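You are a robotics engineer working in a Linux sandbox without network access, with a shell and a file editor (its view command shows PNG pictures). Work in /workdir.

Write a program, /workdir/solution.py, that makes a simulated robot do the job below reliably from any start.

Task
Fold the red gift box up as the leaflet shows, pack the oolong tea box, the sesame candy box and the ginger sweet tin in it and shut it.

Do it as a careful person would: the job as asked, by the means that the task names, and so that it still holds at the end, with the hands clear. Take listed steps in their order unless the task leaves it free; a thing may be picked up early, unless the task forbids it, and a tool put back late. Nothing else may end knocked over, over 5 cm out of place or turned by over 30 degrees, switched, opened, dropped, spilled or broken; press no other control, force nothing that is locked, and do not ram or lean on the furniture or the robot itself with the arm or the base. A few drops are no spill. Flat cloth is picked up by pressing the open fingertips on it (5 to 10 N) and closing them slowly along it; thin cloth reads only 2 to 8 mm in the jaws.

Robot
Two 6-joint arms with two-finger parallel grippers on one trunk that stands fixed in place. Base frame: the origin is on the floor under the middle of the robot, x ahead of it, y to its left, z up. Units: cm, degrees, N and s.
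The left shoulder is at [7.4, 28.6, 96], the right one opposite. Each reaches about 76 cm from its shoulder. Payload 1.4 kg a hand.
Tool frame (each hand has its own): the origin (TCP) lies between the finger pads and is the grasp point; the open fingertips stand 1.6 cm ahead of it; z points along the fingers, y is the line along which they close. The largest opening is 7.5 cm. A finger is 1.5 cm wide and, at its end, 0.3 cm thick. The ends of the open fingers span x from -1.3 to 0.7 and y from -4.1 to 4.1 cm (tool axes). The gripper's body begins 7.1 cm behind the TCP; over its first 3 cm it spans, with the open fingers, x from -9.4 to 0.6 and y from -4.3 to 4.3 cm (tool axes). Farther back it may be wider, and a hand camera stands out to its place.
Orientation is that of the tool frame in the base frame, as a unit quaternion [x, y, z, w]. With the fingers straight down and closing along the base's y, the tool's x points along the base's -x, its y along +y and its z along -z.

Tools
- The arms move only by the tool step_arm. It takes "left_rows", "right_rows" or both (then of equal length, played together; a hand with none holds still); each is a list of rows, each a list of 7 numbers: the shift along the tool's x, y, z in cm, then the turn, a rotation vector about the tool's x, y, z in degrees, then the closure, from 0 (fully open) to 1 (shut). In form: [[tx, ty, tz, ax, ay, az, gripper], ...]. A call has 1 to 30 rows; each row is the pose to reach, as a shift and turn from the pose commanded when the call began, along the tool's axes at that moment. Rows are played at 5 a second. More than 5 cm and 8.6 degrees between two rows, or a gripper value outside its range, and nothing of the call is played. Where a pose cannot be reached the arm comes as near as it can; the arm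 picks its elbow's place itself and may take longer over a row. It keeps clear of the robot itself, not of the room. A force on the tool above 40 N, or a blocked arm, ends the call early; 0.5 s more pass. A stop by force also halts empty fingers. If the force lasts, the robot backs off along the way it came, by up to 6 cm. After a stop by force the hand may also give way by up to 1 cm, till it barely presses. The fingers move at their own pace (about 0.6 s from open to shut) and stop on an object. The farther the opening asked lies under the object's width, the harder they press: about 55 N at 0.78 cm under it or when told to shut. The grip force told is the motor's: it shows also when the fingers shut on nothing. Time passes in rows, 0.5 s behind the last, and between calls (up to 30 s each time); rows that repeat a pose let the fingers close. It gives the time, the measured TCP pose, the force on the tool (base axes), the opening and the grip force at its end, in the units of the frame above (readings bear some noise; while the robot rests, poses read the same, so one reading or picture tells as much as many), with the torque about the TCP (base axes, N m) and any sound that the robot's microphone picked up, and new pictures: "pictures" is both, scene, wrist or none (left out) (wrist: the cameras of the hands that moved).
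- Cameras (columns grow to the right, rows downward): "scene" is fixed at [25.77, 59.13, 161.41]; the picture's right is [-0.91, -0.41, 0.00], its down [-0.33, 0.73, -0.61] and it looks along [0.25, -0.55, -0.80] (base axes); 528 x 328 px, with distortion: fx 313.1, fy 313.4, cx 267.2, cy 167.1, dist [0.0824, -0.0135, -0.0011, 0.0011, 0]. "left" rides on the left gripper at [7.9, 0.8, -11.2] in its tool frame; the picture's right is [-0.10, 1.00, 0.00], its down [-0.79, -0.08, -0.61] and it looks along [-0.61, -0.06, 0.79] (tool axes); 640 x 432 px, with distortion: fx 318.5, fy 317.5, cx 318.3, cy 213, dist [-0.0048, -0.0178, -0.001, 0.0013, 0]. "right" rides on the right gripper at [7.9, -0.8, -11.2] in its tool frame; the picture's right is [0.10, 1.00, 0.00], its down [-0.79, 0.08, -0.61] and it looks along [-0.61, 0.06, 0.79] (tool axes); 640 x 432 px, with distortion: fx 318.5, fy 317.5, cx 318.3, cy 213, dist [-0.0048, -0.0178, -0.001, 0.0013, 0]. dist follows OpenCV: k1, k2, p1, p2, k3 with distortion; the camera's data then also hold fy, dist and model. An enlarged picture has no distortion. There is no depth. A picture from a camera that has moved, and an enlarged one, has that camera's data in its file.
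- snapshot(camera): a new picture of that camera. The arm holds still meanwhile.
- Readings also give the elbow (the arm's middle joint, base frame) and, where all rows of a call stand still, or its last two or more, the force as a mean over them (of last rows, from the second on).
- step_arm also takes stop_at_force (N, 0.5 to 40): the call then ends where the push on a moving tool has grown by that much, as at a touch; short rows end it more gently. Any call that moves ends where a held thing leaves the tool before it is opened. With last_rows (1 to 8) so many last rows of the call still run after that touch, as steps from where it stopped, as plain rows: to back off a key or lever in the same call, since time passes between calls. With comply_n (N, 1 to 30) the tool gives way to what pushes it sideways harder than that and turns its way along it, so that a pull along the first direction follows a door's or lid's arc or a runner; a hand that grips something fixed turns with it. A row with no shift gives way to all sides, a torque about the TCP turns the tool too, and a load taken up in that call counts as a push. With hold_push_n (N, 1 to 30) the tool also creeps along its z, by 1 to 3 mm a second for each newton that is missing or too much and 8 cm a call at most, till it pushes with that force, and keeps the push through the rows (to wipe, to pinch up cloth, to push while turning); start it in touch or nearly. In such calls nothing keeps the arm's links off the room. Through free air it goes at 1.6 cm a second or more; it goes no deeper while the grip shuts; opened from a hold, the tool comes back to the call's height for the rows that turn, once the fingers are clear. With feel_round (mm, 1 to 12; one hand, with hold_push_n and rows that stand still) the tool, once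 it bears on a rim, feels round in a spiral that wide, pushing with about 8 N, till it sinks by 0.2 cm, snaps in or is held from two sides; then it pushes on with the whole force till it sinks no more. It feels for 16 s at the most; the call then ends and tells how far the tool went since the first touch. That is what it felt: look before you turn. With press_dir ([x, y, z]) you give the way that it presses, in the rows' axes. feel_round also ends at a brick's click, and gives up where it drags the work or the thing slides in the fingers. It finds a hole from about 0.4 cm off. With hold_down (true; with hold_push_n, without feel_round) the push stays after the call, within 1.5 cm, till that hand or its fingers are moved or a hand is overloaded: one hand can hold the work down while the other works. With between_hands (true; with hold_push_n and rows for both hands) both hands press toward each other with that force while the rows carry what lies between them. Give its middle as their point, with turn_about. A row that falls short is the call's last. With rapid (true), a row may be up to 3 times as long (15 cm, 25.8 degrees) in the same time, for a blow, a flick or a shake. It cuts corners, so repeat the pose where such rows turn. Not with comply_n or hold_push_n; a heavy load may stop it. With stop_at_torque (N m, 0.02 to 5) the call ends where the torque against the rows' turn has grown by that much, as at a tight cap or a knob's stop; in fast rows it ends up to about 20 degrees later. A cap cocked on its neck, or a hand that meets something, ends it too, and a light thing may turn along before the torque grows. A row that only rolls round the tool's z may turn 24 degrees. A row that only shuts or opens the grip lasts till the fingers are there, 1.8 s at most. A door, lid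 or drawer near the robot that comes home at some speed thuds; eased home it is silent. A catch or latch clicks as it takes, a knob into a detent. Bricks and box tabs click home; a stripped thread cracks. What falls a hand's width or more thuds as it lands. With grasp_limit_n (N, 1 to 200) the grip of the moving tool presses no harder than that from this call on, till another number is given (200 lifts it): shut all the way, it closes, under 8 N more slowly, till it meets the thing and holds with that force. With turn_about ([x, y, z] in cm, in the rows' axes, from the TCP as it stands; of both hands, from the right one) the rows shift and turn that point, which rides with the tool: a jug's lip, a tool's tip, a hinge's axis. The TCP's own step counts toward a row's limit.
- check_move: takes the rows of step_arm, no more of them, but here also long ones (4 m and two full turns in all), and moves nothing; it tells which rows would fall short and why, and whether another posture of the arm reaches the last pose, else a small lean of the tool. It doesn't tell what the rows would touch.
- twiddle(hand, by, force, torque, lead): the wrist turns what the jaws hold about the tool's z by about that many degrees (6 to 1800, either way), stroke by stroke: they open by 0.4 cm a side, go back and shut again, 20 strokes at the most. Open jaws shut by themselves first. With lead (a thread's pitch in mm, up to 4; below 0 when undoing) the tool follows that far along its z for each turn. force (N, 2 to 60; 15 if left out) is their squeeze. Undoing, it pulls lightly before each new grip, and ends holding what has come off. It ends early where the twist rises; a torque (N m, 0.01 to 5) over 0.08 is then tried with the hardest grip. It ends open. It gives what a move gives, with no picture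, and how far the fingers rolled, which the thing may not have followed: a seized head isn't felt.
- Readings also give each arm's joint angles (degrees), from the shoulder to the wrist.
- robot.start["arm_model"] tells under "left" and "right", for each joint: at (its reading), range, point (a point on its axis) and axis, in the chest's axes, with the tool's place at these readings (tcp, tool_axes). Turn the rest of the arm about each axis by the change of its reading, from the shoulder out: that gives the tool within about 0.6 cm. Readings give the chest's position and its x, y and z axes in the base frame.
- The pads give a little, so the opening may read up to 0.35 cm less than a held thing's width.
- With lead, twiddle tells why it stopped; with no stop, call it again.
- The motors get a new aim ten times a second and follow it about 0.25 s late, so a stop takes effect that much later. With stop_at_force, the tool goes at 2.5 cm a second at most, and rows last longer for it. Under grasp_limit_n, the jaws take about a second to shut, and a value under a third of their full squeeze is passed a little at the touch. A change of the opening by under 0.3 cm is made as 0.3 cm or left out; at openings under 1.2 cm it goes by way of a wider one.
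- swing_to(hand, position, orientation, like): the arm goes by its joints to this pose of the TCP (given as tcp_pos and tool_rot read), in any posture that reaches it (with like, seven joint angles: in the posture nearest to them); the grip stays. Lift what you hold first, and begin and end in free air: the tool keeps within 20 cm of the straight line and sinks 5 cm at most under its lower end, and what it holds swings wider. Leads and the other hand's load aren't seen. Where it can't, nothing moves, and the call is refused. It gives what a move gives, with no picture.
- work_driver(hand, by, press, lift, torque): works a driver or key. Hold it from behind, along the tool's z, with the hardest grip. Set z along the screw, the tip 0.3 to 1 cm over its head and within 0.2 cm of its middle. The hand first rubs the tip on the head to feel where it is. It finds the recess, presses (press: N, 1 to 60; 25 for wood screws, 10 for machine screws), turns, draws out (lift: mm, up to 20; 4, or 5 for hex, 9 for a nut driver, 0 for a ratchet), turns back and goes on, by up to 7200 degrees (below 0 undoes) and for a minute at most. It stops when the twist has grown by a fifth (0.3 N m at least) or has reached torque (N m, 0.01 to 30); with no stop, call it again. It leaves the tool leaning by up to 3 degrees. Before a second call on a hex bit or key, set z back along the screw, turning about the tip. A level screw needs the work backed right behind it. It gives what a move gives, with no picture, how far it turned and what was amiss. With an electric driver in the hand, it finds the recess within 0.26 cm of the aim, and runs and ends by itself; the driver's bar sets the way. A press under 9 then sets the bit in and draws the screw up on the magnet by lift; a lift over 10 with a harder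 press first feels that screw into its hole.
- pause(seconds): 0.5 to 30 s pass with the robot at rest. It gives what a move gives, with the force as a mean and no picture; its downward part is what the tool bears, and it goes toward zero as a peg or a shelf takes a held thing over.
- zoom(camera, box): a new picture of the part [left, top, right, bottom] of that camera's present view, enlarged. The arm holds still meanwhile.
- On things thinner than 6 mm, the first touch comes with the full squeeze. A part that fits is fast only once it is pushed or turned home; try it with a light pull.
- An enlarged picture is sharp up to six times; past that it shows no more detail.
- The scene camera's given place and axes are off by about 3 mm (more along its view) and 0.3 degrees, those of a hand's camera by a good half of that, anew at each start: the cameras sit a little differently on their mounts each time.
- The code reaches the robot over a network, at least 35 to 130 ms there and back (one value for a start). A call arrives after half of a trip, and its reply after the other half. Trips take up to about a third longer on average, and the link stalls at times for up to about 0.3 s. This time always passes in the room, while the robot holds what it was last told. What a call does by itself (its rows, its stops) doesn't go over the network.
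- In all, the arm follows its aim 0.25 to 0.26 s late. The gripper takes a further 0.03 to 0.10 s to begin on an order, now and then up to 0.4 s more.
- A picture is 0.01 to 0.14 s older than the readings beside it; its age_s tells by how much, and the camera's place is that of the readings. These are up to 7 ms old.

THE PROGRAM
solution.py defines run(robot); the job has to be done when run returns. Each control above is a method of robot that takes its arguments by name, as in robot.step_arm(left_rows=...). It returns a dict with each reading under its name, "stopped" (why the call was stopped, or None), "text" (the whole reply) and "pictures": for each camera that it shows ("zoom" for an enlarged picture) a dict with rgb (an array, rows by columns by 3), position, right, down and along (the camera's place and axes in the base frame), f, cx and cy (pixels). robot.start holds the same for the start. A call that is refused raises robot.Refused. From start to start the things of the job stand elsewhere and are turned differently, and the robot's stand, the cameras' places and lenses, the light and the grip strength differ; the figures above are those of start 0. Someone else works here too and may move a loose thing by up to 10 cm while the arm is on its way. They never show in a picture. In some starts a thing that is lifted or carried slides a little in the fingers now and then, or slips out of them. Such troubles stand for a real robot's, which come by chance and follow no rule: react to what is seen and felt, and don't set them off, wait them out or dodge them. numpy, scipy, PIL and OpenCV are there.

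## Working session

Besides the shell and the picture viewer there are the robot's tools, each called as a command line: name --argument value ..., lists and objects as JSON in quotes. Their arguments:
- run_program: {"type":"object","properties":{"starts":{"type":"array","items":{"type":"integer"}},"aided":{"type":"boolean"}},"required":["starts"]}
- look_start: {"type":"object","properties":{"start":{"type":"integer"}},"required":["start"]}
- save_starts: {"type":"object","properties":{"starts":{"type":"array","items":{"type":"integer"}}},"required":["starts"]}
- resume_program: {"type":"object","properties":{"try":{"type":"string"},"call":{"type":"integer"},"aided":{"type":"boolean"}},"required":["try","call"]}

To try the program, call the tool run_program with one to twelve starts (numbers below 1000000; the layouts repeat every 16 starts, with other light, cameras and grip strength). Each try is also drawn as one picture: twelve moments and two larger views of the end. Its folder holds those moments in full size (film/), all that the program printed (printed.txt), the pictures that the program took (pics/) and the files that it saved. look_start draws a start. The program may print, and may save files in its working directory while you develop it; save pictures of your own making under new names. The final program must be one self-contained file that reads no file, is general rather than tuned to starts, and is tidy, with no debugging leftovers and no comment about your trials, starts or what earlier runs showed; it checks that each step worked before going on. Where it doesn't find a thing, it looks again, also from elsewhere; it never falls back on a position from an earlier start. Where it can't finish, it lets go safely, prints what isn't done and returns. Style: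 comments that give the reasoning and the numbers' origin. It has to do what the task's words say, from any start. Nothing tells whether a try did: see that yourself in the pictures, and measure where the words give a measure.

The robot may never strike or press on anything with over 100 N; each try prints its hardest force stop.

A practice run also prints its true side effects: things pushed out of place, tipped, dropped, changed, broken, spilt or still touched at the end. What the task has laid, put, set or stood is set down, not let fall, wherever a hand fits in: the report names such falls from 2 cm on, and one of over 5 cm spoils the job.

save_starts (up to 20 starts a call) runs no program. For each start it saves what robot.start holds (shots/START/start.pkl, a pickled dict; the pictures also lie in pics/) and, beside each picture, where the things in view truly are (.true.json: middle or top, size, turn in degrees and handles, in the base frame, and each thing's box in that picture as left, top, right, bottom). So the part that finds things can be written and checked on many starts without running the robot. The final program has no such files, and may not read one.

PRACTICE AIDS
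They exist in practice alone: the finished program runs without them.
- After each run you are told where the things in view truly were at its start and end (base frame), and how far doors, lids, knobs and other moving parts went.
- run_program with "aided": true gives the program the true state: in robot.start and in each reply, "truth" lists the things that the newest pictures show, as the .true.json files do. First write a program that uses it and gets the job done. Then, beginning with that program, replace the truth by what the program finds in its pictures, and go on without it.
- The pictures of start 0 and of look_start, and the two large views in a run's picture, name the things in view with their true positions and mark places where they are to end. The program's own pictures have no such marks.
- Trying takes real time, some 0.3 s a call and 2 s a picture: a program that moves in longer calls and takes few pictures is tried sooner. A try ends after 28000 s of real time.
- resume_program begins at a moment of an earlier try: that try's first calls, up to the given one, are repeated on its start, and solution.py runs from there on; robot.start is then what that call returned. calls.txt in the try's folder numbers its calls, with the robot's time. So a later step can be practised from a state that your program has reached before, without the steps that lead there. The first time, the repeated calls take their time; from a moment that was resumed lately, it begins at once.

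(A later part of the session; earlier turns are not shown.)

```bash
cd /workdir && sed -n 521,990p s5_fold.py
```

```text
    b.relax('right')
    b.track('right', *way, speed=1.5)
    b.wait(8)
    b.relax('right')
    b.move('right', *way[-2:0:-1], speed=2)
    set_backstop(b, -7.2)


def fold_back(b, target):
    wall, start = 'back wall', b.angle('back wall')
    b.travel('left', behind_wall(b, start - 14, (-2, 6, 3)))
    b.approach('right', lambda: b.at((LINE, -10, 3), BACKSTOP, 1))
    b.look('left')
    set_backstop(b, -6.7)
    b.move('left', on_wall(b, wall, start - 14), speed=2)
    for _ in range(3):
        if b.angle(wall) < 120:
            push_back_wall(b, b.angle(wall))
    if b.angle(wall) >= 120:
        overfold_back(b, target)
    folded = b.angle(wall) > 120
    if folded:
        bend_lid_back(b)
        ease_off(b, 'left', wall)
    b.relax('left')
    b.move('left', on_wall(b, wall, 70), behind_wall(b, 70, (0, 6, 5)), speed=2)
    b.relax('right')
    b.move('right', b.at((LINE, -8.5, .6), BACKSTOP), b.at((LINE, -13, 6), BACKSTOP))
    ears = {name: (.7 * b.angle(name), 10) for name in ears_of(wall)}
    b.see('left', guess={wall: (93, 12), 'lid': (-8, 8), 'front wall': (b.angle('front wall'), 8), **ears} if folded
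          else {wall: (65, 20)}, moved=3)


def back_wall(b):
    """It has to stay at 87 or more, or its ears will stand up in the way of the side walls' tops."""
    hold_floor(b)
    for push in (6, 7, 8, 6, 7):
        if b.box.point('tuck flap', (0, 32, 0))[2] < 1.4:
            attempt(b, 'left', lift_lid, push)
        if b.box.point('tuck flap', (0, 32, 0))[2] >= 1.4:
            attempt(b, 'left', turn_page)
        if b.angle('back wall') >= 35:
            break
    else:
        raise Stuck('the lid cannot be lifted')
    for _ in range(2):
        if b.angle('back wall') < 57:
            attempt(b, 'left', prebend_back)
    leave_floor(b)
    target = 147.5
    for _ in range(4):
        attempt(b, 'left', fold_back, target)
        if b.angle('back wall') >= 87:
            break
        target += 3 * (b.angle('back wall') > 70)
    b.park('right', 'left')
    if b.angle('back wall') < 80:
        raise Stuck('the back wall does not stay up')


def long_wall_keys(b):
    low = aimed(90, 30, 180)
    steep = aimed(90, 8, 180)
    return [('right', b.at((LINE, -18, 2), low, 0, finger(low, (0, 1, 0)))),
            ('right', b.at((LINE, -13, 1), steep, 0, finger(steep, (0, 1, 0)), (0, 12, 0))),
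            ('right', on_wall(b, 'front wall', 8, radius=9)), ('right', on_wall(b, 'front wall', 148)),
            ('right', b.at((LINE, .2, .3), FLOOR_HOLDER, 1)), ('right', b.at((LINE, -7.5, 0), BACKSTOP, 1)),
            ('left', b.at((-3, 5.5, .3), aimed(277, 48, 180), 1)), ('left', on_page(b, 105, 24)),
            ('left', on_page(b, 58, 31)), ('left', on_wall(b, 'back wall', 36)),
            ('left', b.at((LINE, 37, 2), aimed(270, 10, 180), 0))]


# ---------------------------------------------------------------------------- ears and lid wings

def fold_flap(b, hand, flap, touch, entry, parents):
    """Push a flap round to 150 with a shut fingertip and hold it, till it stays at 90 by itself.

    touch(angle, push, back) is the fingertip on the flap, entry(angle) the way to it from outside.
    """
    def measure(angle, spread):
        b.see(hand, guess={flap: (angle, spread), **{name: (b.angle(name), 4) for name in parents}})
        return b.angle(flap)

    def stroke(b, target):
        start, aim = b.angle(flap), 148
        b.approach(hand, lambda: entry(start)[0])
        b.move(hand, *entry(start)[1:], speed=2)
        b.track(hand, *[touch(a, 1, 0) for a in np.arange(aim, start - 8, -11)[::-1]], speed=1.5)
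        reached = measure(140, 30)
        for _ in range(3):
            if not 100 < reached < target:
                break
            aim += min(15, target + 2 - reached)
            b.track(hand, touch(aim, 1, 0), speed=1)
            reached = measure(reached + 5, 8)
        b.relax(hand)
        if reached > 100:
            b.wait(25)
            b.move(hand, *[touch(a, 0, 0) for a in (*np.arange(aim - 12, 60, -12), 60)], speed=1.5)
            aim = 60
        b.move(hand, touch(aim, 0, 7))
        measure(88 if reached > 100 else reached, 15)
        return reached > 100

    target = 149
    for _ in range(5):
        if b.angle(flap) >= 86.5:
            return
        target += 3 * attempt(b, hand, stroke, target)
    if b.angle(flap) < 85:
        raise Stuck(f'the {flap} does not stay folded')


def on_ear(b, hand, which, angle, push=0, back=0, clear=0):
    """A shut fingertip on an ear, or `back` from that along the fingers, or `clear` of its face."""
    s, name = END[hand], f'{hand} {which} ear'
    if which == 'front':
        R = aimed(90 + s * ramp(angle, (20, 55), (100, 80 if s > 0 else 64)), 34, 270 + 70 * s)
        radius, y = ramp(angle, (20, 5), (70, 4.5)), -DEPTH - 4.2
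    else:
        # The hand lies low, its finger plates turned down, to pass under the wing. Drawing the tip
        # toward the crease on the way keeps the wall from tipping inward.
        R = aimed(90 + s * ramp(angle, (30, 73), (80, 48), (143, 20)), ramp(angle, (-20, 54), (15, 62), (143, 60)),
                  270 - s * ramp(angle, (0, 5), (45, 30)))
        radius, y = ramp(angle, (17, 4.75), (35, 4.9), (90, 3.6), (125, 4.4)), DEPTH + ramp(angle, (70, 3), (120, 4))
    normal = b.box.normal(name, {name: angle})
    place = b.box.point(name, (s * (10 + radius), y, -.6 - clear), {name: angle})
    if which == 'back' and angle < 17:
        # The ear still crosses the line of the fingers, so it is their flat side that bears on its end.
        beside = vec(.29 * s, .96, 0)
        end = b.box.point(name, (s * 16.05, DEPTH + 4, 0), {name: angle})
        place = end + ramp(angle, (-45, 2.6), (17, 1.5)) * R[:, 2] + (ramp(angle, (0, .85), (17, .6)) + clear) * beside
    return b.at(place - back * R[:, 2], R, 1, force=2 * push * normal)


def fold_ears(b, hand):
    """The back ear goes first: the folded front ear would be in the hand's way."""
    def back(angle, *how, **more):
        return on_ear(b, hand, 'back', angle, *how, **more)

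    def front(angle, *how, **more):
        return on_ear(b, hand, 'front', angle, *how, **more)

    fold_flap(b, hand, hand + ' back ear', back,
              lambda a: [back(a, back=4.5, clear=1.8), back(a, back=2, clear=1.8), back(a, clear=1.5)], ['back wall'])
    fold_flap(b, hand, hand + ' front ear', front,
              lambda a: [front(a - 15, back=6), front(a - 19, back=3), front(a - 20)], [])


def on_wing(b, hand, angle, push=0, back=0, radius=None, lid=None):
    """The lid gives as the wing is pushed: first forward, then back."""
    s, name = END[hand], hand + ' lid wing'
    R = aimed(90 + s * ramp(angle, (0, 88 if s > 0 else 76), (50, 72), (100, 40)), 65, 270 - s * ramp(angle, (60, 0), (90, 30)))
    lid = b.angle('lid') if lid is None else lid
    angles = {name: angle, 'lid': lid + ramp(angle, (0, 0), (20, 5), (80, 0), (150, -8))}
    radius = radius or ramp(angle, (0, 4.7), (50, 3.9), (100, 4), (140, 4.3))
    place = b.box.point(name, (s * (9.18 + radius), 18.1, -.6), angles) - back * R[:, 2]
    return b.at(place, R, 1, force=3 * push * b.box.normal(name, angles))


def fold_wing(b, hand):
    def wing(angle, *how, **more):
        return on_wing(b, hand, angle, *how, lid=lid, **more)

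    keys = [(hand, on_wing(b, hand, a, radius=r)) for a, r in ((-10, 8.5), (60, 4), (150, 4))]
    keys += [(h, Grip.pose(b.box, h, True)) for h in END]
    hold(b, OTHER[hand], b.best_place((42.5, 12, -91), keys), wide=True)
    lid = b.angle('lid')
    fold_flap(b, hand, hand + ' lid wing', wing,
              lambda a: [wing(a - 10, radius=8.5), wing(a - 14, radius=7), wing(a - 20)], ['lid'])
    b.park(hand)


# ----------------------------------------------------------------------------------- side walls

def lift_side(b, hand, push):
    """Take the inner wall's edge up by friction and bend it to 80, of which about 40 stay."""
    s = END[hand]
    R = aimed(90 + 90 * s, 10, 270)
    point = finger(R, (-s, 0, 0))

    def pad(x, z, inward=0, up=0):
        return b.at((s * x, -2, z), R, 0, point, (-s * inward, 0, up))

    def on_edge(a, force):
        inward = vec(-s * cos(a), 0, -sin(a))
        turned = rot_x(min(a / 2, 24)) @ aimed(90 + 90 * s, ramp(a, (0, 10), (50, 15)), 270)
        return b.at(vec(s * 17.45, -2, z0) - ramp(a, (45, 7), (80, 6.5)) * inward, turned, 0, point,
                    force * inward + min(3, a / 5) * vec(-s * sin(a), 0, cos(a)))

    b.approach(hand, lambda: pad(26, 7))
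    b.move(hand, pad(25.8, 2), pad(25.6, .1), pad(25.6, .1, 0, -3), speed=1.5)
    b.look(hand)
    z0 = b.tip(hand, point)[2]
    b.move(hand, pad(24.55, z0, 4, -3), pad(24.55, z0, push, -3), speed=.6)
    b.look(hand)
    b.move(hand, *[on_edge(a, push) for a in (0, 2, 4, 7, 10, 15)], speed=.4)
    for a in (20, 25, 30, 35, 40, 45, 52, 59, 66, 73, 80):
        b.track(hand, on_edge(a, ramp(a, (45, push - 1), (80, 2))), speed=.6, free=a < 70 or None)
    b.wait(8)
    b.relax(hand)
    b.move(hand, on_edge(65, 0), on_edge(50, 0), pad(25, 6), pad(26, 9), speed=1.5)
    b.see(hand, guess=dict(zip(side_hinges(hand), ((0, 2), (5, 4), (32, 20)))))


def stand_back_wall(b, hand):
    """Folding the ears has pushed the back wall outward; push it upright again by the lid's wing."""
    s, start = END[hand], b.angle('back wall')
    R = aimed(90 + s * 50, 45, 270 + s * 30)

    def behind(angle, away=0, push=0):
        place = b.box.point(hand + ' lid wing', (s * 13, 20.5, -.8), {'back wall': angle})
        return b.at(place + (s * away, 0, away / 2), R, 1, force=(0, -push, 0))

    b.approach(hand, lambda: behind(start - 8, 5))
    b.move(hand, behind(start - 8), speed=2)
    b.track(hand, *[behind(a, push=1.5) for a in (start, (start + 88) / 2, 88, 91)], speed=1)
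    b.relax(hand)
    b.move(hand, behind(86), behind(78), behind(78, 5), speed=1.5)
    b.see(hand, guess={'back wall': (88, 4), 'lid': (b.angle('lid'), 3)})


def on_side(b, hand, outer, bend, radius, push=0, back=0, gap=None):
    """A fingertip on the outer face of the inner wall, which stands at `bend` to the outer wall.
    With `gap`, the jaws are open till the other fingertip stands so far outside the outer wall."""
    s, hinges, turned = END[hand], side_hinges(hand), outer + bend
    tilt = ramp(turned, (40, 50), (75, 48), (110, 40), (145, 30), (175, 27), (195, 18), (215, 7), (230, 0))
    R = rot_x(ramp(turned, (40, 15), (140, 33), (240, 40))) @ aimed(90 + 90 * s, tilt, 270)
    angles = dict(zip(hinges, (outer, min(bend / 6, 12), bend - min(bend / 6, 12))))
    flat = (s * (17.8 + radius), ramp(turned, (150, -2), (230, 0)), -.25 - back)
    place = np.maximum(b.box.point(hinges[2], flat, angles), (-99, -99, .7))
    closure = 1 if gap is None else closure_for((10.5 + 6.8 * cos(outer) + gap - s * place[0]) / cos(tilt))
    return b.at(place, R, closure, finger(R, (s, 0, 0), closure), push * b.box.normal(hinges[2], angles))


def raise_side(b, hand, radius):
    """Raise the outer wall by a push on the inner wall; gives the bend between the two, or 0.

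    Only close to the inner crease does the push have so much more leverage about the outer crease
    that this one gives first. Half way up the jaws open, to end astride the wall.
    """
    hinges = side_hinges(hand)
    outer, bend = b.angle(hinges[0]), b.angle(*hinges[1:])
    bent, half = np.clip(bend + 38, 80, 95), max(50, outer + 7)

    def side(*how, **more):
        return on_side(b, hand, *how, **more)

    far, off = ramp(outer + bend, (90, 8.5), (130, 4.3)), ramp(outer + bend, (40, 1.5), (130, 3))
    b.approach(hand, lambda: side(outer, bend, far, back=off))
    b.track(hand, side(outer, bend, (far + 5) / 2, back=1.4), side(outer, bend, 5, back=1), speed=1.5)
    b.track(hand, *[side(*how) for how in np.linspace((outer, bend, 5, 1), (outer + 7, bent, radius, 4.5), 5)[1:]],
            *[side(a, bent, radius, 4.5) for a in np.arange(half, outer + 10, -9)[::-1]], speed=1.5)
    b.see(hand, guess=dict(zip(hinges, ((half - 3, 25), (9, 5), (bent - 12, 20)))))
    if b.angle(hinges[0]) < half - 22:
        return 0
    b.move(hand, *[side(half, bent, radius + .3, 4, gap=gap) for gap in np.arange(-1, 5)], speed=.5)
    b.track(hand, *[side(a, bent, radius + .3, 4, gap=4) for a in np.arange(90, half, -10)[::-1]], speed=1.5)
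    return bent


def regrasp_side(b, hand):
    """A wall that has sprung back from a failed try is taken between the fingers from above."""
    hinges = side_hinges(hand)
    outer, bend = b.angle(hinges[0]), b.angle(*hinges[1:])
    b.approach(hand, lambda: on_side(b, hand, outer, bend, 3.5, back=4, gap=2))
    b.track(hand, on_side(b, hand, outer, bend, 3.5, back=1, gap=2),
            *[on_side(b, hand, a, max(176 - a, bend + 8), 3.5, 2, gap=-.3)
              for a in np.arange(90, min(outer - 5, 89), -10)[::-1]], speed=1, grasp_limit_n=40)
    return min(130, max(86, bend + 8))


def roll_side(b, hand, radius):
    """Roll the inner wall over the ears into the box; the second finger keeps the outer wall up."""
    hinges = side_hinges(hand)
    bent = raise_side(b, hand, radius) if b.angle(*hinges) < 125 else regrasp_side(b, hand)
    if not bent:
        return False
    for a in np.arange(138, bent + 4, -11)[::-1]:
        if a > 120 and b.grip.angle < 90:
            b.grip.stand()
        b.track(hand, on_side(b, hand, 90, a, ramp(a, (80, 3), (138, 4.3)), ramp(a, (110, 5), (138, 3)),
                              gap=ramp(a, (85, 2.2), (115, .4))), speed=.7, turn=4, grasp_limit_n=40)
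    b.see(hand, guess=dict(zip(hinges, ((86, 15), (13, 8), (125, 25)))))
    return b.angle(hinges[0]) > 70 and b.angle(*hinges[1:]) > 110


def on_hem(b, hand, x, y, z, lean, width, press=0):
    """Jaws astride the side wall, leaning so far that the root of the fingers bears on its top."""
    goal = b.at((END[hand] * x, y, z), rot_x(lean) @ aimed(0, 0, 270), closure_for(width), force=(0, 0, -press))
    goal.on = vec(.6, 0, -6)
    return goal


def click_side(b, hand):
    """Squeeze the doubled wall together and press it down till its tabs click into the floor."""
    heard = ''
    for width, outside, y, z, lean in ((3.4, 10.6, 1.5, 3.7, 45), (2.2, 10.6, 2.6, 3.5, 50)):
        b.track(hand, *[on_hem(b, hand, outside - width / 2, y, z, lean, width)] * 2, speed=.7, grasp_limit_n=40)
    b.relax(hand)
    for _ in range(4):      # a harder squeeze would clamp the inner wall to the ears
        heard += b.move(hand, *[on_hem(b, hand, 9.9, 2.6, 3.3, 50, 0)] * 8, grasp_limit_n=9)
        if b.width(hand) < 1.1:
            break
    for press, width in ((15, 0), (22, 0), (27, 0), (27, 1.25), (31, 1.25), (35, 1.25)):
        seated = 'click' in heard       # one more push after the click takes the top down flat
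        try:
            heard += b.move(hand, *[on_hem(b, hand, 9.9, 2.6, 2, 50, 1.25 if seated else width, press)] * 8, speed=1)
        except Bumped as stop:
            heard += str(stop)
            break
        if seated:
            break
    b.move(hand, on_hem(b, hand, 10, 2.6, 2.5, 50, b.width(hand)), speed=.7)
    b.move(hand, *[on_hem(b, hand, 10, 2.6, 3, 50, 3.5)] * 3, grasp_limit_n=40)
    b.move(hand, on_hem(b, hand, 10, -4, 12, 40, 3.5))
    return 'click' in heard


def side_keys(b, hand):
    s = END[hand]
    R = aimed(90 + 90 * s, 10, 270)
    ear = min(b.angle(hand + ' back ear'), -15)
    goals = [on_ear(b, hand, 'back', ear, clear=1.5), on_ear(b, hand, 'back', ear, back=4.5, clear=1.8),
             on_ear(b, hand, 'back', 150), on_ear(b, hand, 'front', 150),
             b.at((s * 26, -2, 1), R, 0, finger(R, (-s, 0, 0))), on_side(b, hand, 0, 30, 8.5, back=1.5),
             on_side(b, hand, 90, 80, 2.8, gap=4), on_hem(b, hand, 9.9, 2.6, 2, 50, 1)]
    return [(hand, goal) for goal in goals] + [(h, Grip.pose(b.box, h, False)) for h in END if h != hand]


RIGHT_PLACE = (44, 22, -88)     # the box's right end and flat side wall lie before the right arm
LEFT_PLACE = (44.5, 12.5, -90)


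def end_ears(b, hand):
    """While the first ears are folded the front wall leans outward, to give the hand room."""
    usual, angle = (RIGHT_PLACE, 81) if hand == 'right' else (LEFT_PLACE, 90.5)
    place = b.best_place(usual, side_keys(b, hand))
    if b.grip:
        hold(b, b.grip.hand, place)
    hold(b, OTHER[hand], place, angle)
    fold_ears(b, hand)


def end_wall(b, hand):
    hinges = side_hinges(hand)
    if hand == 'right':
        b.grip.press(85)
    for push, radius in ((9, 2.5), (10, 2), (11, 2.5), (9, 1.6), (10, 2)):
        if b.angle(*hinges) < 18:
            attempt(b, hand, lift_side, hand, push)
        if b.angle(*hinges) < 18:
            continue
        if hand == 'right' and b.angle('back wall') < 87.5 and b.angle(*hinges) < 125:
            attempt(b, hand, stand_back_wall, hand)
        if attempt(b, hand, roll_side, hand, radius) and attempt(b, hand, click_side, hand):
            b.box.angles.update(dict.fromkeys(hinges + [hand + ' front ear', hand + ' back ear', 'back wall'], 90.))
            b.park(hand)
            return
        outer, top, inner = (b.angle(name) for name in hinges)
        b.back_off(hand)
        b.see(hand, guess=dict(zip(hinges, ((.6 * max(outer - 10, 0), 25), (top, 15), (.65 * inner, 25)))))
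    raise Stuck(f'the tabs of the {hand} wall do not click in')


# -------------------------------------------------------------------------------------- the lid

def on_tuck(b, lid, tuck, radius=4.1, closure=1):
    """The left hand's pinch on the tuck flap; `lid` is the lid's angle to the table."""
    flat = (-4 - .7 * (radius - 4.1), TUCK_CREASE + radius, 0)
    place = b.box.point('tuck flap', flat, {'lid': lid - b.angle('back wall'), 'tuck flap': tuck})
    return b.at(place, rot_x(max(lid + tuck, 100) - 90) @ rot_y(-35) @ DOWN, closure, np.zeros(3))


def twist_tuck(b):
    lid, tuck = b.angle('back wall', 'lid'), b.angle('tuck flap')
    b.approach('left', lambda: on_tuck(b, lid, tuck, 11, .4))
    b.track('left', on_tuck(b, lid, tuck, 8.5, .4), on_tuck(b, lid, tuck, 4.1, .4), speed=2)
    b.move('left', *[on_tuck(b, lid, tuck)] * 2, grasp_limit_n=45)
    if b.width('left') > .08:
        b.track('left', *[on_tuck(b, *angles) for angles in np.linspace((lid, tuck), (56, 101), 9)[1:]], speed=1.5)
        b.wait(25)
        b.relax('left')
        lid, tuck = 77, 58
        b.move('left', on_tuck(b, 64, 82), on_tuck(b, 72, 66), on_tuck(b, lid, tuck), speed=1.5)
    b.move('left', *[on_tuck(b, lid, tuck, closure=.55)] * 2)
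    b.move('left', on_tuck(b, lid, tuck, 10, .55), speed=2)
    b.see('left', guess={'lid': (lid - b.angle('back wall'), 8), 'tuck flap': (tuck, 15)})


def fold_tuck(b):
    """Fold the tuck flap while bending the lid back, which opens the box for packing. The flap is
    left springy (about 58): its push on the front wall is what will keep the lid shut."""
    hold(b, 'right', wide=True)
    for _ in range(4):
        attempt(b, 'left', twist_tuck)
        if b.angle('tuck flap') > 45 and b.angle('lid') < -4:
            b.park('left')
            return
    raise Stuck('the tuck flap does not stay folded')


def astride(b, lid, tuck, force=(0, 0), width=JAWS, back=0):
    """The left hand astride the tuck's crease, its front finger 3.7 cm down the flap's outer face."""
    R = rot_x(ramp(lid + tuck, (137, 17), (180, 6), (195, 0), (215, -9), (276, 48))) @ rot_y(-27) @ DOWN
    angles, closure = {'lid': lid - b.angle('back wall'), 'tuck flap': tuck}, closure_for(width)
    place = b.box.point('tuck flap', (0, TUCK_CREASE + 3.7, -.2 - back), angles)
    return b.at(place, R, closure, finger(R, (0, 1, 0), closure), (0, *force))


def on_lid(b, lid, press, tilt, width=JAWS, back=0):
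    """The left hand's rear finger on the lid, near the tuck's crease."""
    R, closure = rot_x(tilt) @ rot_y(-27) @ DOWN, closure_for(width)
    place = b.box.point('lid', (0, 23, -.2 - back), {'lid': lid - b.angle('back wall')})
    return b.at(place, R, closure, finger(R, (0, -1, 0), closure), (0, 0, -press))


def close_lid(b):
    """The flap only passes behind the front wall when it is folded beyond 105. So lid and flap are
    held as a V between the fingers, which also leaves no net push that would slide the box."""
    def pushing(lid, tuck, push, width=JAWS):
        return astride(b, lid, tuck, (-push * sin(lid + tuck), push * cos(lid + tuck)), width)

    lid, tuck = b.angle('back wall', 'lid'), b.angle('tuck flap')
    gain = ramp(lid, (80, 1), (130, 0))     # a lid that leans forward already has no room to follow
    b.approach('left', lambda: astride(b, lid, tuck, back=3))
    b.move('left', astride(b, lid, tuck, back=1), speed=2)
    way = zip((0, 1, 2, 5, 8, 10), (*np.linspace(tuck, 94, 4), 101, 106), (1, 3, 4, 5, 6, 6))
    b.track('left', *[pushing(lid + gain * more, t, push) for more, t, push in way], speed=1)
    b.move('left', *[pushing(lid + gain * 10, 106, 6, width) for width in (6.8, 6.1, 5.4, 4.7)], speed=1)
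    way = ((13, 108, 4.4), (17, 112, 4.1), (21, 115, 4.1))
    b.track('left', *[astride(b, lid + gain * more, t, (1, -6), width) for more, t, width in way], speed=1)
    way = [*np.arange(142, lid + gain * 21 + 2, -6)[::-1], 147]
    b.track('left', *[astride(b, a, 115, (0, ramp(a, (100, -6), (150, -4))), 4.1) for a in way], speed=1)
    b.see('left', guess={'lid': (50, 15), 'tuck flap': (122, 20)}, moved=2)
    if b.angle('tuck flap') > 104:
        b.track('left', *[astride(b, a, 115, (0, -4), 4.1) for a in (152, 156, 159)], speed=1)
        # Turning the hand upright about the rear fingertip lets the flap spring against the wall.
        b.move('left', *[on_lid(b, 160, 5, *how) for how in ((42, 4.4), (35, 4.9), (29, 5.8), (22, JAWS))], speed=1)
        way = ((164, 6), (169, 7), (174, 8), (179, 9), (181, 14))
        b.track('left', *[on_lid(b, a, press, ramp(a, (160, 22), (180, 10))) for a, press in way], speed=1, free=True)
        b.wait(30)      # the lid's crease sets while it is held down
        b.relax('left')
        b.move('left', *[on_lid(b, 178, 0, 10, back=back) for back in (0, 2, 8)], speed=1)
    else:
        p, R = b.pose('left')
        b.move('left', *[Goal(p, R, 0)] * 3)
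        b.back_off('left', 10)
    b.see('left', guess={'lid': (88, 30), 'tuck flap': (90, 20)}, moved=2)


def shut(b):
    keys = [('left', astride(b, *angles, back=back)) for *angles, back in ((79, 58, 3), (100, 115, 0), (159, 115, 0))]
    place = b.best_place((41, 11, -92), keys + [(h, Grip.pose(b.box, h, True)) for h in ('left',)])
    hold(b, 'left', place, wide=True)
    let_go(b)
    for _ in range(4):
        attempt(b, 'left', close_lid)
        if b.angle('lid') > 83:
            b.park('left')
            return
    raise Stuck('the lid does not stay shut')
```

```bash
cd /workdir && cat s6_pack.py s7_run.py; cat ev.py; cat mk.sh
```

```text
# -------------------------------------------------------------------------------------- packing

PADS = vec(0, 0, .9)    # the middle of the pads' bearing on a low thing, in the tool frame
HOLD = 1.15             # its height over the thing's bottom, which leaves the tips 0.5 cm clear
PACK_PLACE = (40, 12, -122)


class Item:
    """A thing to pack: its size, and the spot in the box over which the hand lets it go.

    The three lie side by side, clear of where the wings and the tuck flap will come down. The
    fingers thicken upward, so near a wall the hand has to lean away from it by `lean`.
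    """

    def __init__(self, name, colour, size, spot, lean):
        self.name, self.colour, self.size, self.spot, self.lean = name, colour, size, spot, lean
        self.round = size[0] == size[1]
        self.place = None       # x, y, z of the middle of its bottom, and its heading

    def outline(self):
        if self.round:
            return self.size[0] / 2 * np.c_[cos(np.arange(0, 360, 15)), sin(np.arange(0, 360, 15))]
        return rectangle(*self.size[:2])

    def corners(self, place):
        flat = self.outline() @ rot_z(place[3])[:2, :2].T
        return np.vstack([np.c_[flat, np.full(len(flat), z)] for z in (0, self.size[2])]) + place[:3]


def items():
    return [Item('oolong tea box', 'green', (11.5, 4.6, 2.2), (-1.9, 2.7), 17),
            Item('sesame candy box', 'yellow', (10, 4.4, 1.8), (-2.8, -2.5), -17),
            Item('ginger sweet tin', 'orange', (5, 5, 1.8), (5.4, -1.7), -14)]


def patch(view, item):
    """The item's colour, with the print on it filled in; the tin's gold rim reads as yellow."""
    mask = cv2.morphologyEx(view.colour(item.colour), cv2.MORPH_OPEN, np.ones((2, 2), np.uint8))
    if item.round:
        mask = np.maximum(mask, view.colour('yellow') * cv2.dilate(mask, np.ones((15, 15), np.uint8)))
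    mask = np.uint8(cv2.morphologyEx(mask, cv2.MORPH_CLOSE, np.ones((5, 5), np.uint8)))
    cv2.drawContours(mask, cv2.findContours(mask, cv2.RETR_EXTERNAL, cv2.CHAIN_APPROX_SIMPLE)[0], -1, 1, cv2.FILLED)
    return np.float32(mask)


def search_item(b, item, views):
    """Look for the item's colour and shape all over the table."""
    seen = np.max([view.from_above(view.colour(item.colour), 2) for view in views], 0) * (MAP[..., 1] > -48)
    place, match = best_match(seen, -.3 * seen, [item.outline()], [0] if item.round else range(0, 180, 6))
    if match < .25:
        return False
    on_tray = (np.abs((place[:2] - b.tray[:2]) @ rot_z(b.tray[2])[:2, :2]) < (8, 12)).all()
    item.place = vec(*place[:2], TABLE + (.4 if on_tray else .15), place[2])
    return True


def fit_item(item, view):
    """Fit the item's outline to its patch of colour; tells whether the two agree."""
    camera, mask = view.camera(), patch(view, item)
    fingers = np.hypot(view.rg, view.gb) < .08
    evidence = np.where(mask > 0, 1, np.where(fingers, 0, -1)).astype(np.float32)

    def covered(place):
        hull = cv2.convexHull(np.int32(16 * project(camera, item.corners(place)).clip(-999, 1999)))
        return cv2.fillConvexPoly(np.zeros(mask.shape, np.uint8), hull, 1, shift=4)

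    def cost(place):
        # Its size in the picture gives its distance only roughly, so the height is kept near its own.
        return (-cv2.sumElems(cv2.copyTo(evidence, covered(place)))[0] / area
                + .004 * (place[2] - item.place[2]) ** 2)

    area = max(1, covered(item.place).sum())
    ray = item.place[:3] - camera['position']
    axes = [(1, 0, 0, 0), (0, 1, 0, 0)] + [(0, 0, 0, 10)] * (not item.round)
    place = descend(cost, item.place, axes, (3, 1.5, .7))
    place = descend(cost, place, axes + [(*ray / np.linalg.norm(ray), 0)], (.6, .3, .15, .07))
    if cost(place) > -.6:
        return False
    item.place = place
    return True


def over_item(item, heading, tilt, lean, height=0, width=6.6):
    """The right hand astride the item, its camera toward `heading` and its fingers tilted away."""
    heading += 0 if item.round else wrap(item.place[3] - heading, 180)
    R = rot_z(heading) @ rot_x(lean) @ aimed(180, tilt, 0)
    return Goal(item.place[:3] + (0, 0, HOLD + height) - R @ PADS, R, closure_for(width))


def into_box(b, item, tilt, spot, width):
    """The way down into the box: through its middle, then aside and leaning, until the item's
    lower edge touches the floor. Tilted, the hand's broad back clears the left wall."""
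    low = 2 * HALF_CARD + HOLD * cos(item.lean) + item.size[1] / 2 * abs(sin(item.lean))
    return [b.at((spot[0], y, z), rot_x(lean) @ aimed(180, tilt, 0), closure_for(width), PADS)
            for y, z, lean in ((-.8, 12, 4), (.2 * spot[1], 8, .2 * item.lean), (.6 * spot[1], 5.5, .6 * item.lean),
                               (spot[1], 4.2, item.lean), (spot[1], low, item.lean))]


def hand_gaps(b, goal, frames):
    """How well the right hand fits at a goal: its reach, and its room to the box, the trunk, the
    things on the table and the cabinet on the right."""
    q, miss = b.arm['right'].solve(goal.p, goal.R)
    S = b.arm['right'].spheres(q, goal.closure)
    return [b.arm['right'].slack(q) / 5 - 4 * miss, panel_gap(frames, S) + .5, trunk_gap(S) + .5,
            (S[20:, 2] - S[20:, 3]).min() - TABLE - 2.6, (S[:, 1] - S[:, 3] + 49 + 99 * (S[:, 0] < b.edge + 26)).min()]


def plan_grasp(b, item):
    """The heading, tilt and lean of the hand that suit both the tray and the box best."""
    frames = b.box.frames()

    def cost(goals):
        gaps = np.array([hand_gaps(b, goal, frames) for goal in goals]).min(0)
        return (np.maximum(2 - gaps, 0) ** 2).sum()

    headings = range(0, 360, 30) if item.round else (item.place[3], item.place[3] + 180)
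    plans = []
    for tilt in range(15, 41, 5):
        placing = cost(into_box(b, item, tilt, item.spot, item.size[1] + 1))
        plans += [(placing + .02 * abs(lean) + cost([over_item(item, heading, tilt, lean, z) for z in (0, 8)]), heading, tilt, lean)
                  for heading in headings for lean in (0, 10, -10)]
    return min(plans)[1:]


def find_item(b, item):
    """Search the scene and the right hand's view; failing that, look again from elsewhere."""
    for place in (None, (32, -30, 98), (36, -12, 104), (30, -42, 100)):
        if place:
            b.travel('right', Goal(place, DOWN, 0))
        if search_item(b, item, [b.view('scene'), b.view('right')]):
            return
    raise Stuck(f'the {item.name} is nowhere to be seen')


def pick(b, item):
    """Home in on the item with the hand's camera and lift it with a light grip; gives the tilt."""
    heading, tilt, lean = plan_grasp(b, item)

    def over(*how):
        return over_item(item, heading, tilt, lean, *how)

    b.travel('right', over(8))
    for height in (3.2, 3.2, 0):
        before = item.place.copy()
        if not fit_item(item, b.view('right')) or np.linalg.norm(item.place[:2] - before[:2]) > 4:
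            item.place = None
            return None
        b.track('right', over(max(height, 2.8)), speed=2)
    b.track('right', over(1), over(0), speed=1.2)
    b.move('right', *[over(0, 0)] * 8, grasp_limit_n=9)
    if abs(b.width('right') - item.size[1]) > .7:
        b.move('right', *[over(0)] * 3, over(8))
        return None
    p, R = over(0).p, over(0).R
    b.load['right'] = [(*R.T @ (corner - p), .3) for corner in item.corners(item.place)]
    b.move('right', over(1, 0), over(5, 0), speed=1.5)
    return tilt


def set_down(b, item, tilt):
    """Carry the item into the box, allowing for any slip in the fingers, and let it go."""
    def way(width, slip=np.zeros(3)):
        return [goal.shifted(-slip) for goal in into_box(b, item, tilt, item.spot, width)]

    b.approach('right', lambda: way(0)[0])
    p, R = b.pose('right')
    item.place = vec(*p + R @ PADS - (0, 0, HOLD), b.box.place[2])
    unslipped = item.place[:3].copy()
    fit_item(item, b.view('right'))
    if b.width('right') < 1:
        raise Dropped
    slip = b.box.R @ np.clip(b.box.R.T @ (item.place[:3] - unslipped), (-2, 0, -.8), (2, 0, 0))
    b.track('right', *way(0, slip)[1:], speed=1.5)
    b.load['right'] = []
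    opened = way(item.size[1] + 1.1, slip)
    b.move('right', *[opened[-1]] * 4)
    b.move('right', *opened[-2::-1], speed=1.5)
    b.relax('right')
    b.see('right')
    item.place = vec(*b.box.origin + b.box.R @ (*item.spot, 2 * HALF_CARD), b.box.place[2])


def astray(b, item):
    """How far the item's corners lie from where they are meant to."""
    corners = (item.corners(item.place) - b.box.origin) @ b.box.R
    half = np.abs(corners[:, :2] - item.spot).max(0)
    return (half - np.array(item.size[:2]) / 2).max()


def pack(b, item):
    """An item that slips out, or comes to lie in the others' room, is found and picked up again."""
    tilt = None
    for tolerance in (1.3, 1.3, 1.3, 1.6, 1.6, 2, 2, 3):
        try:
            if not b.load['right']:
                if item.place is None or not fit_item(item, b.view('right')):
                    find_item(b, item)
                if astray(b, item) < tolerance:
                    return
                tilt = pick(b, item)
            if b.load['right']:
                set_down(b, item, tilt)
        except (Dropped, Bumped):
            if abs(b.width('right') - item.size[1]) > .7 or not b.load['right']:
                b.load['right'], item.place = [], None
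            b.back_off('right')
    raise Stuck(f'the {item.name} cannot be brought into the box')


def make_ready(b):
    """Turn the box so that the right arm reaches into it along its length."""
    keys = [('right', into_box(b, item, 25, item.spot, 0)[i]) for item in items() for i in (0, -1)]
    hold(b, 'right', b.best_place(PACK_PLACE, keys + [('right', Grip.pose(b.box, 'right', True))]), wide=True)
    let_go(b)
    b.see('right')

# -------------------------------------------------------------------------------------- the job

def job():
    """The leaflet's order: long walls, then ears and side wall at each end, then the lid."""
    return [('lay the blank out', lay_out),
            ('raise the front wall', front_wall),
            ('raise the back wall', back_wall),
            *[(f'{what} on the {hand}', step, hand) for hand in ('right', 'left')
              for what, step in (('fold the ears in', end_ears), ('lock the side wall', end_wall))],
            ("fold the lid's tuck flap", fold_tuck),
            ('set the box ready for packing', make_ready),
            *[(f'pack the {item.name}', pack, item) for item in items()],
            *[(f"fold the lid's {hand} wing", fold_wing, hand) for hand in END],
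            ('shut the lid', shut)]


def hands_off(b):
    """Open whatever pinches the card and take both hands away."""
    b.grip = None
    for hand in END:
        if b.pose(hand)[0][2] < TABLE + 20:
            if .08 < b.width(hand) < .8:
                b.move(hand, *[Goal(*b.pose(hand), .4)] * 3)
            b.back_off(hand)
    b.park(*END)


def carry_out(b, step, *arguments):
    """Each step goes by what it sees of the box, so after a stop it can simply be begun again."""
    for _ in range(2):
        try:
            return step(b, *arguments)
        except (Bumped, b.robot.Refused):
            hands_off(b)
            if b.box:
                b.see(*END, moved=3)
    step(b, *arguments)


def run(robot):
    b, steps = Bot(robot), job()
    try:
        while steps:
            carry_out(b, *steps[0][1:])
            steps.pop(0)
        print('The box is folded, packed and shut.')
    except (Stuck, Bumped, robot.Refused) as trouble:
        reason = trouble if isinstance(trouble, Stuck) else 'an arm is stopped again and again'
        print(f'Giving up: {reason}. Not done: ' + '; '.join(step[0] for step in steps) + '.')
        try:
            hands_off(b)
        except (Bumped, robot.Refused):
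            print('The hands could not be drawn back all the way.')
"""ev.py [-w where] RUNGLOB...: replay the recorded pictures through follow()"""
import sys,glob,os,time,pickle,collections
os.environ['OMP_NUM_THREADS']=os.environ['OPENBLAS_NUM_THREADS']='1'
from lib import *
from pic import records,mosaic
cv2.setNumThreads(1)
np.set_printoptions(precision=1,suppress=True,linewidth=200)
def short(k):return k.replace('left ','L').replace('right ','R').replace(' wall','').replace(' ','')
def mkview(m,cal=None):
    pic={k:v for k,v in m.items() if k not in('hash','shape','pivot','prior','doubt','gains','file')};pic['rgb']=cv2.imread(m['file'])[...,::-1].copy()
    v=View(pic,m['gains'],m['pivot'],m['prior'],m['doubt'][[0,3]])
    if cal is not None:v.error=cal.copy();v.prior=cal.copy()
    return v
def load(run):
    R=[x for x in records(run) if x['kind']=='box' and x['truth'] and all(m['file'] for m in x['views'])];cal=None
    if R:
        x=R[0];v=mkview(x['views'][0]);v.doubt=np.repeat((.5,.4),3)
        if x.get('mode','truth')=='truth':refine(Box(*x['truth']),[v],{},1e-3,(16,10,6,4,3,3))
        cal=v.error
    return R,cal
def one(x,cal):
    box=Box(*x['prior']);views=[mkview(m,cal if i==0 else None) for i,m in enumerate(x['views'])];t=time.process_time();follow(box,views,x['hinges'],x['moved']);return box,views,time.process_time()-t
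def draw(v,box,col,im=None):
    im=v.picture['rgb'][...,::-1].copy() if im is None else im;cam=v.camera();F=box.frames();P=border_points(F)[0];ok=((P-cam['position'])@cam['along']>3)&(ray_hits(F,cam['position'],P).min(0)>.97)
    for u in project(cam,P[ok]).clip(-99,999):cv2.circle(im,(int(u[0]+.5),int(u[1]+.5)),1,col,-1)
    return im
def work(a):
    run,w=a;R,cal=load(run);out=[];seen=collections.Counter()
    for x in R:
        key=x['where'].split(':')[0],tuple(x['hinges']);seen[key]+=1
        if (w and not any(k in x['where'] for k in w.split(','))) or seen[key]>(4 if x['hinges'] else 2) and 'stroke' not in key[0] or (x['tilt'] or 0)>4 or key[0]=='overfold_wall' and seen[key]>2:continue
        box,views,dt=one(x,cal);T=Box(*x['truth'])
        err={k:box.angles[k]-T.angles[k] for k in HINGES if k not in x['stale']}
        for h in END:
            if h+' inner wall' in err:err[h+' inner wall']+=err.pop(h+' wall top',0)
        out.append(dict(run=run,n=x['n'],where=key[0],dp=box.place-T.place,err=err,hinges=x['hinges'],dt=dt,T=T.angles,P=x['prior'][1],hits=[v.hits for v in views],jump=[np.abs(v.error-v.prior)[:3].max() for v in views[1:]]))
    return out
if __name__=='__main__':
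    A=sys.argv[1:];w=None
    if A[0]=='-d':
        ims=[]
        for a in A[3:]:
            if '_' in a:R,cal=load(a);continue
            n,_,k=a.partition('.');x=min(R,key=lambda x:abs(x['n']-int(n)));box,views,_=one(x,cal);T=Box(*x['truth']);print(n,x['where'],box.place-T.place,{short(k):(round(box.angles[k]),round(T.angles[k])) for k in x['hinges']},[(v.hits,v.error-v.prior) for v in views[1:]])
            ims+=[(f"{x['run'][4:]} {x['n']}",draw(v,box,(255,255,0))) for i,v in enumerate(views) if k=='' or i==int(k)]
        mosaic(ims,int(A[1]),int(A[2]));sys.exit()
    if A[0]=='-w':w=A[1];A=A[2:]
    import multiprocessing as mp
    runs=[os.path.basename(r) for a in A for r in sorted(glob.glob('runs/'+a))]
    O=[o for l in mp.Pool(2).map(work,[(r,w) for r in runs],1) for o in l];S=collections.defaultdict(list);bad=0
    for o in O:
        for k in o['hinges']:
            if k in o['err']:S[o['where'][:9]+' '+short(k)].append(o['err'][k])
        big={k:e for k,e in o['err'].items() if abs(e)>(float(os.environ.get('TOL',5)) if k in o['hinges'] else 9)}
        if big or np.abs(o['dp']/(1,1,3)).max()>.8 or max(o['jump'],default=0)>1:
            bad+=1
            if bad<=int(os.environ.get('N',40)):print(o['run'].replace('_start','s'),o['n'],o['where'][:10],o['dp'],' '.join('%s%s %.0f%+.0f(g%.0f)'%(short(k),'' if k in o['hinges'] else '*',o['T'][k],e,o['P'][k]) for k,e in big.items()),o['hits'],np.array(o['jump']))
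    print(bad,'bad of',len(O),'dt mean %.2f max %.1f'%(np.mean([o['dt'] for o in O]),max(o['dt'] for o in O)))
    print('; '.join('%s %d %+.1f/%.1f'%(k,len(e),np.median(e),np.percentile(np.abs(e),85)) for k,e in S.items()))
#!/bin/bash
# ./mk.sh [dev-settings]   final form, or with the practice appendix
cd /workdir
cat s1_geo.py s2_box.py s3_see.py s4_bot.py s5_fold.py s6_pack.py s7_run.py > lib.py
if [ $# -gt 0 ]; then (cat lib.py; echo; echo "$*"; cat dev.py) > solution.py; else cp lib.py solution.py; fi
python3 -m py_compile solution.py
```

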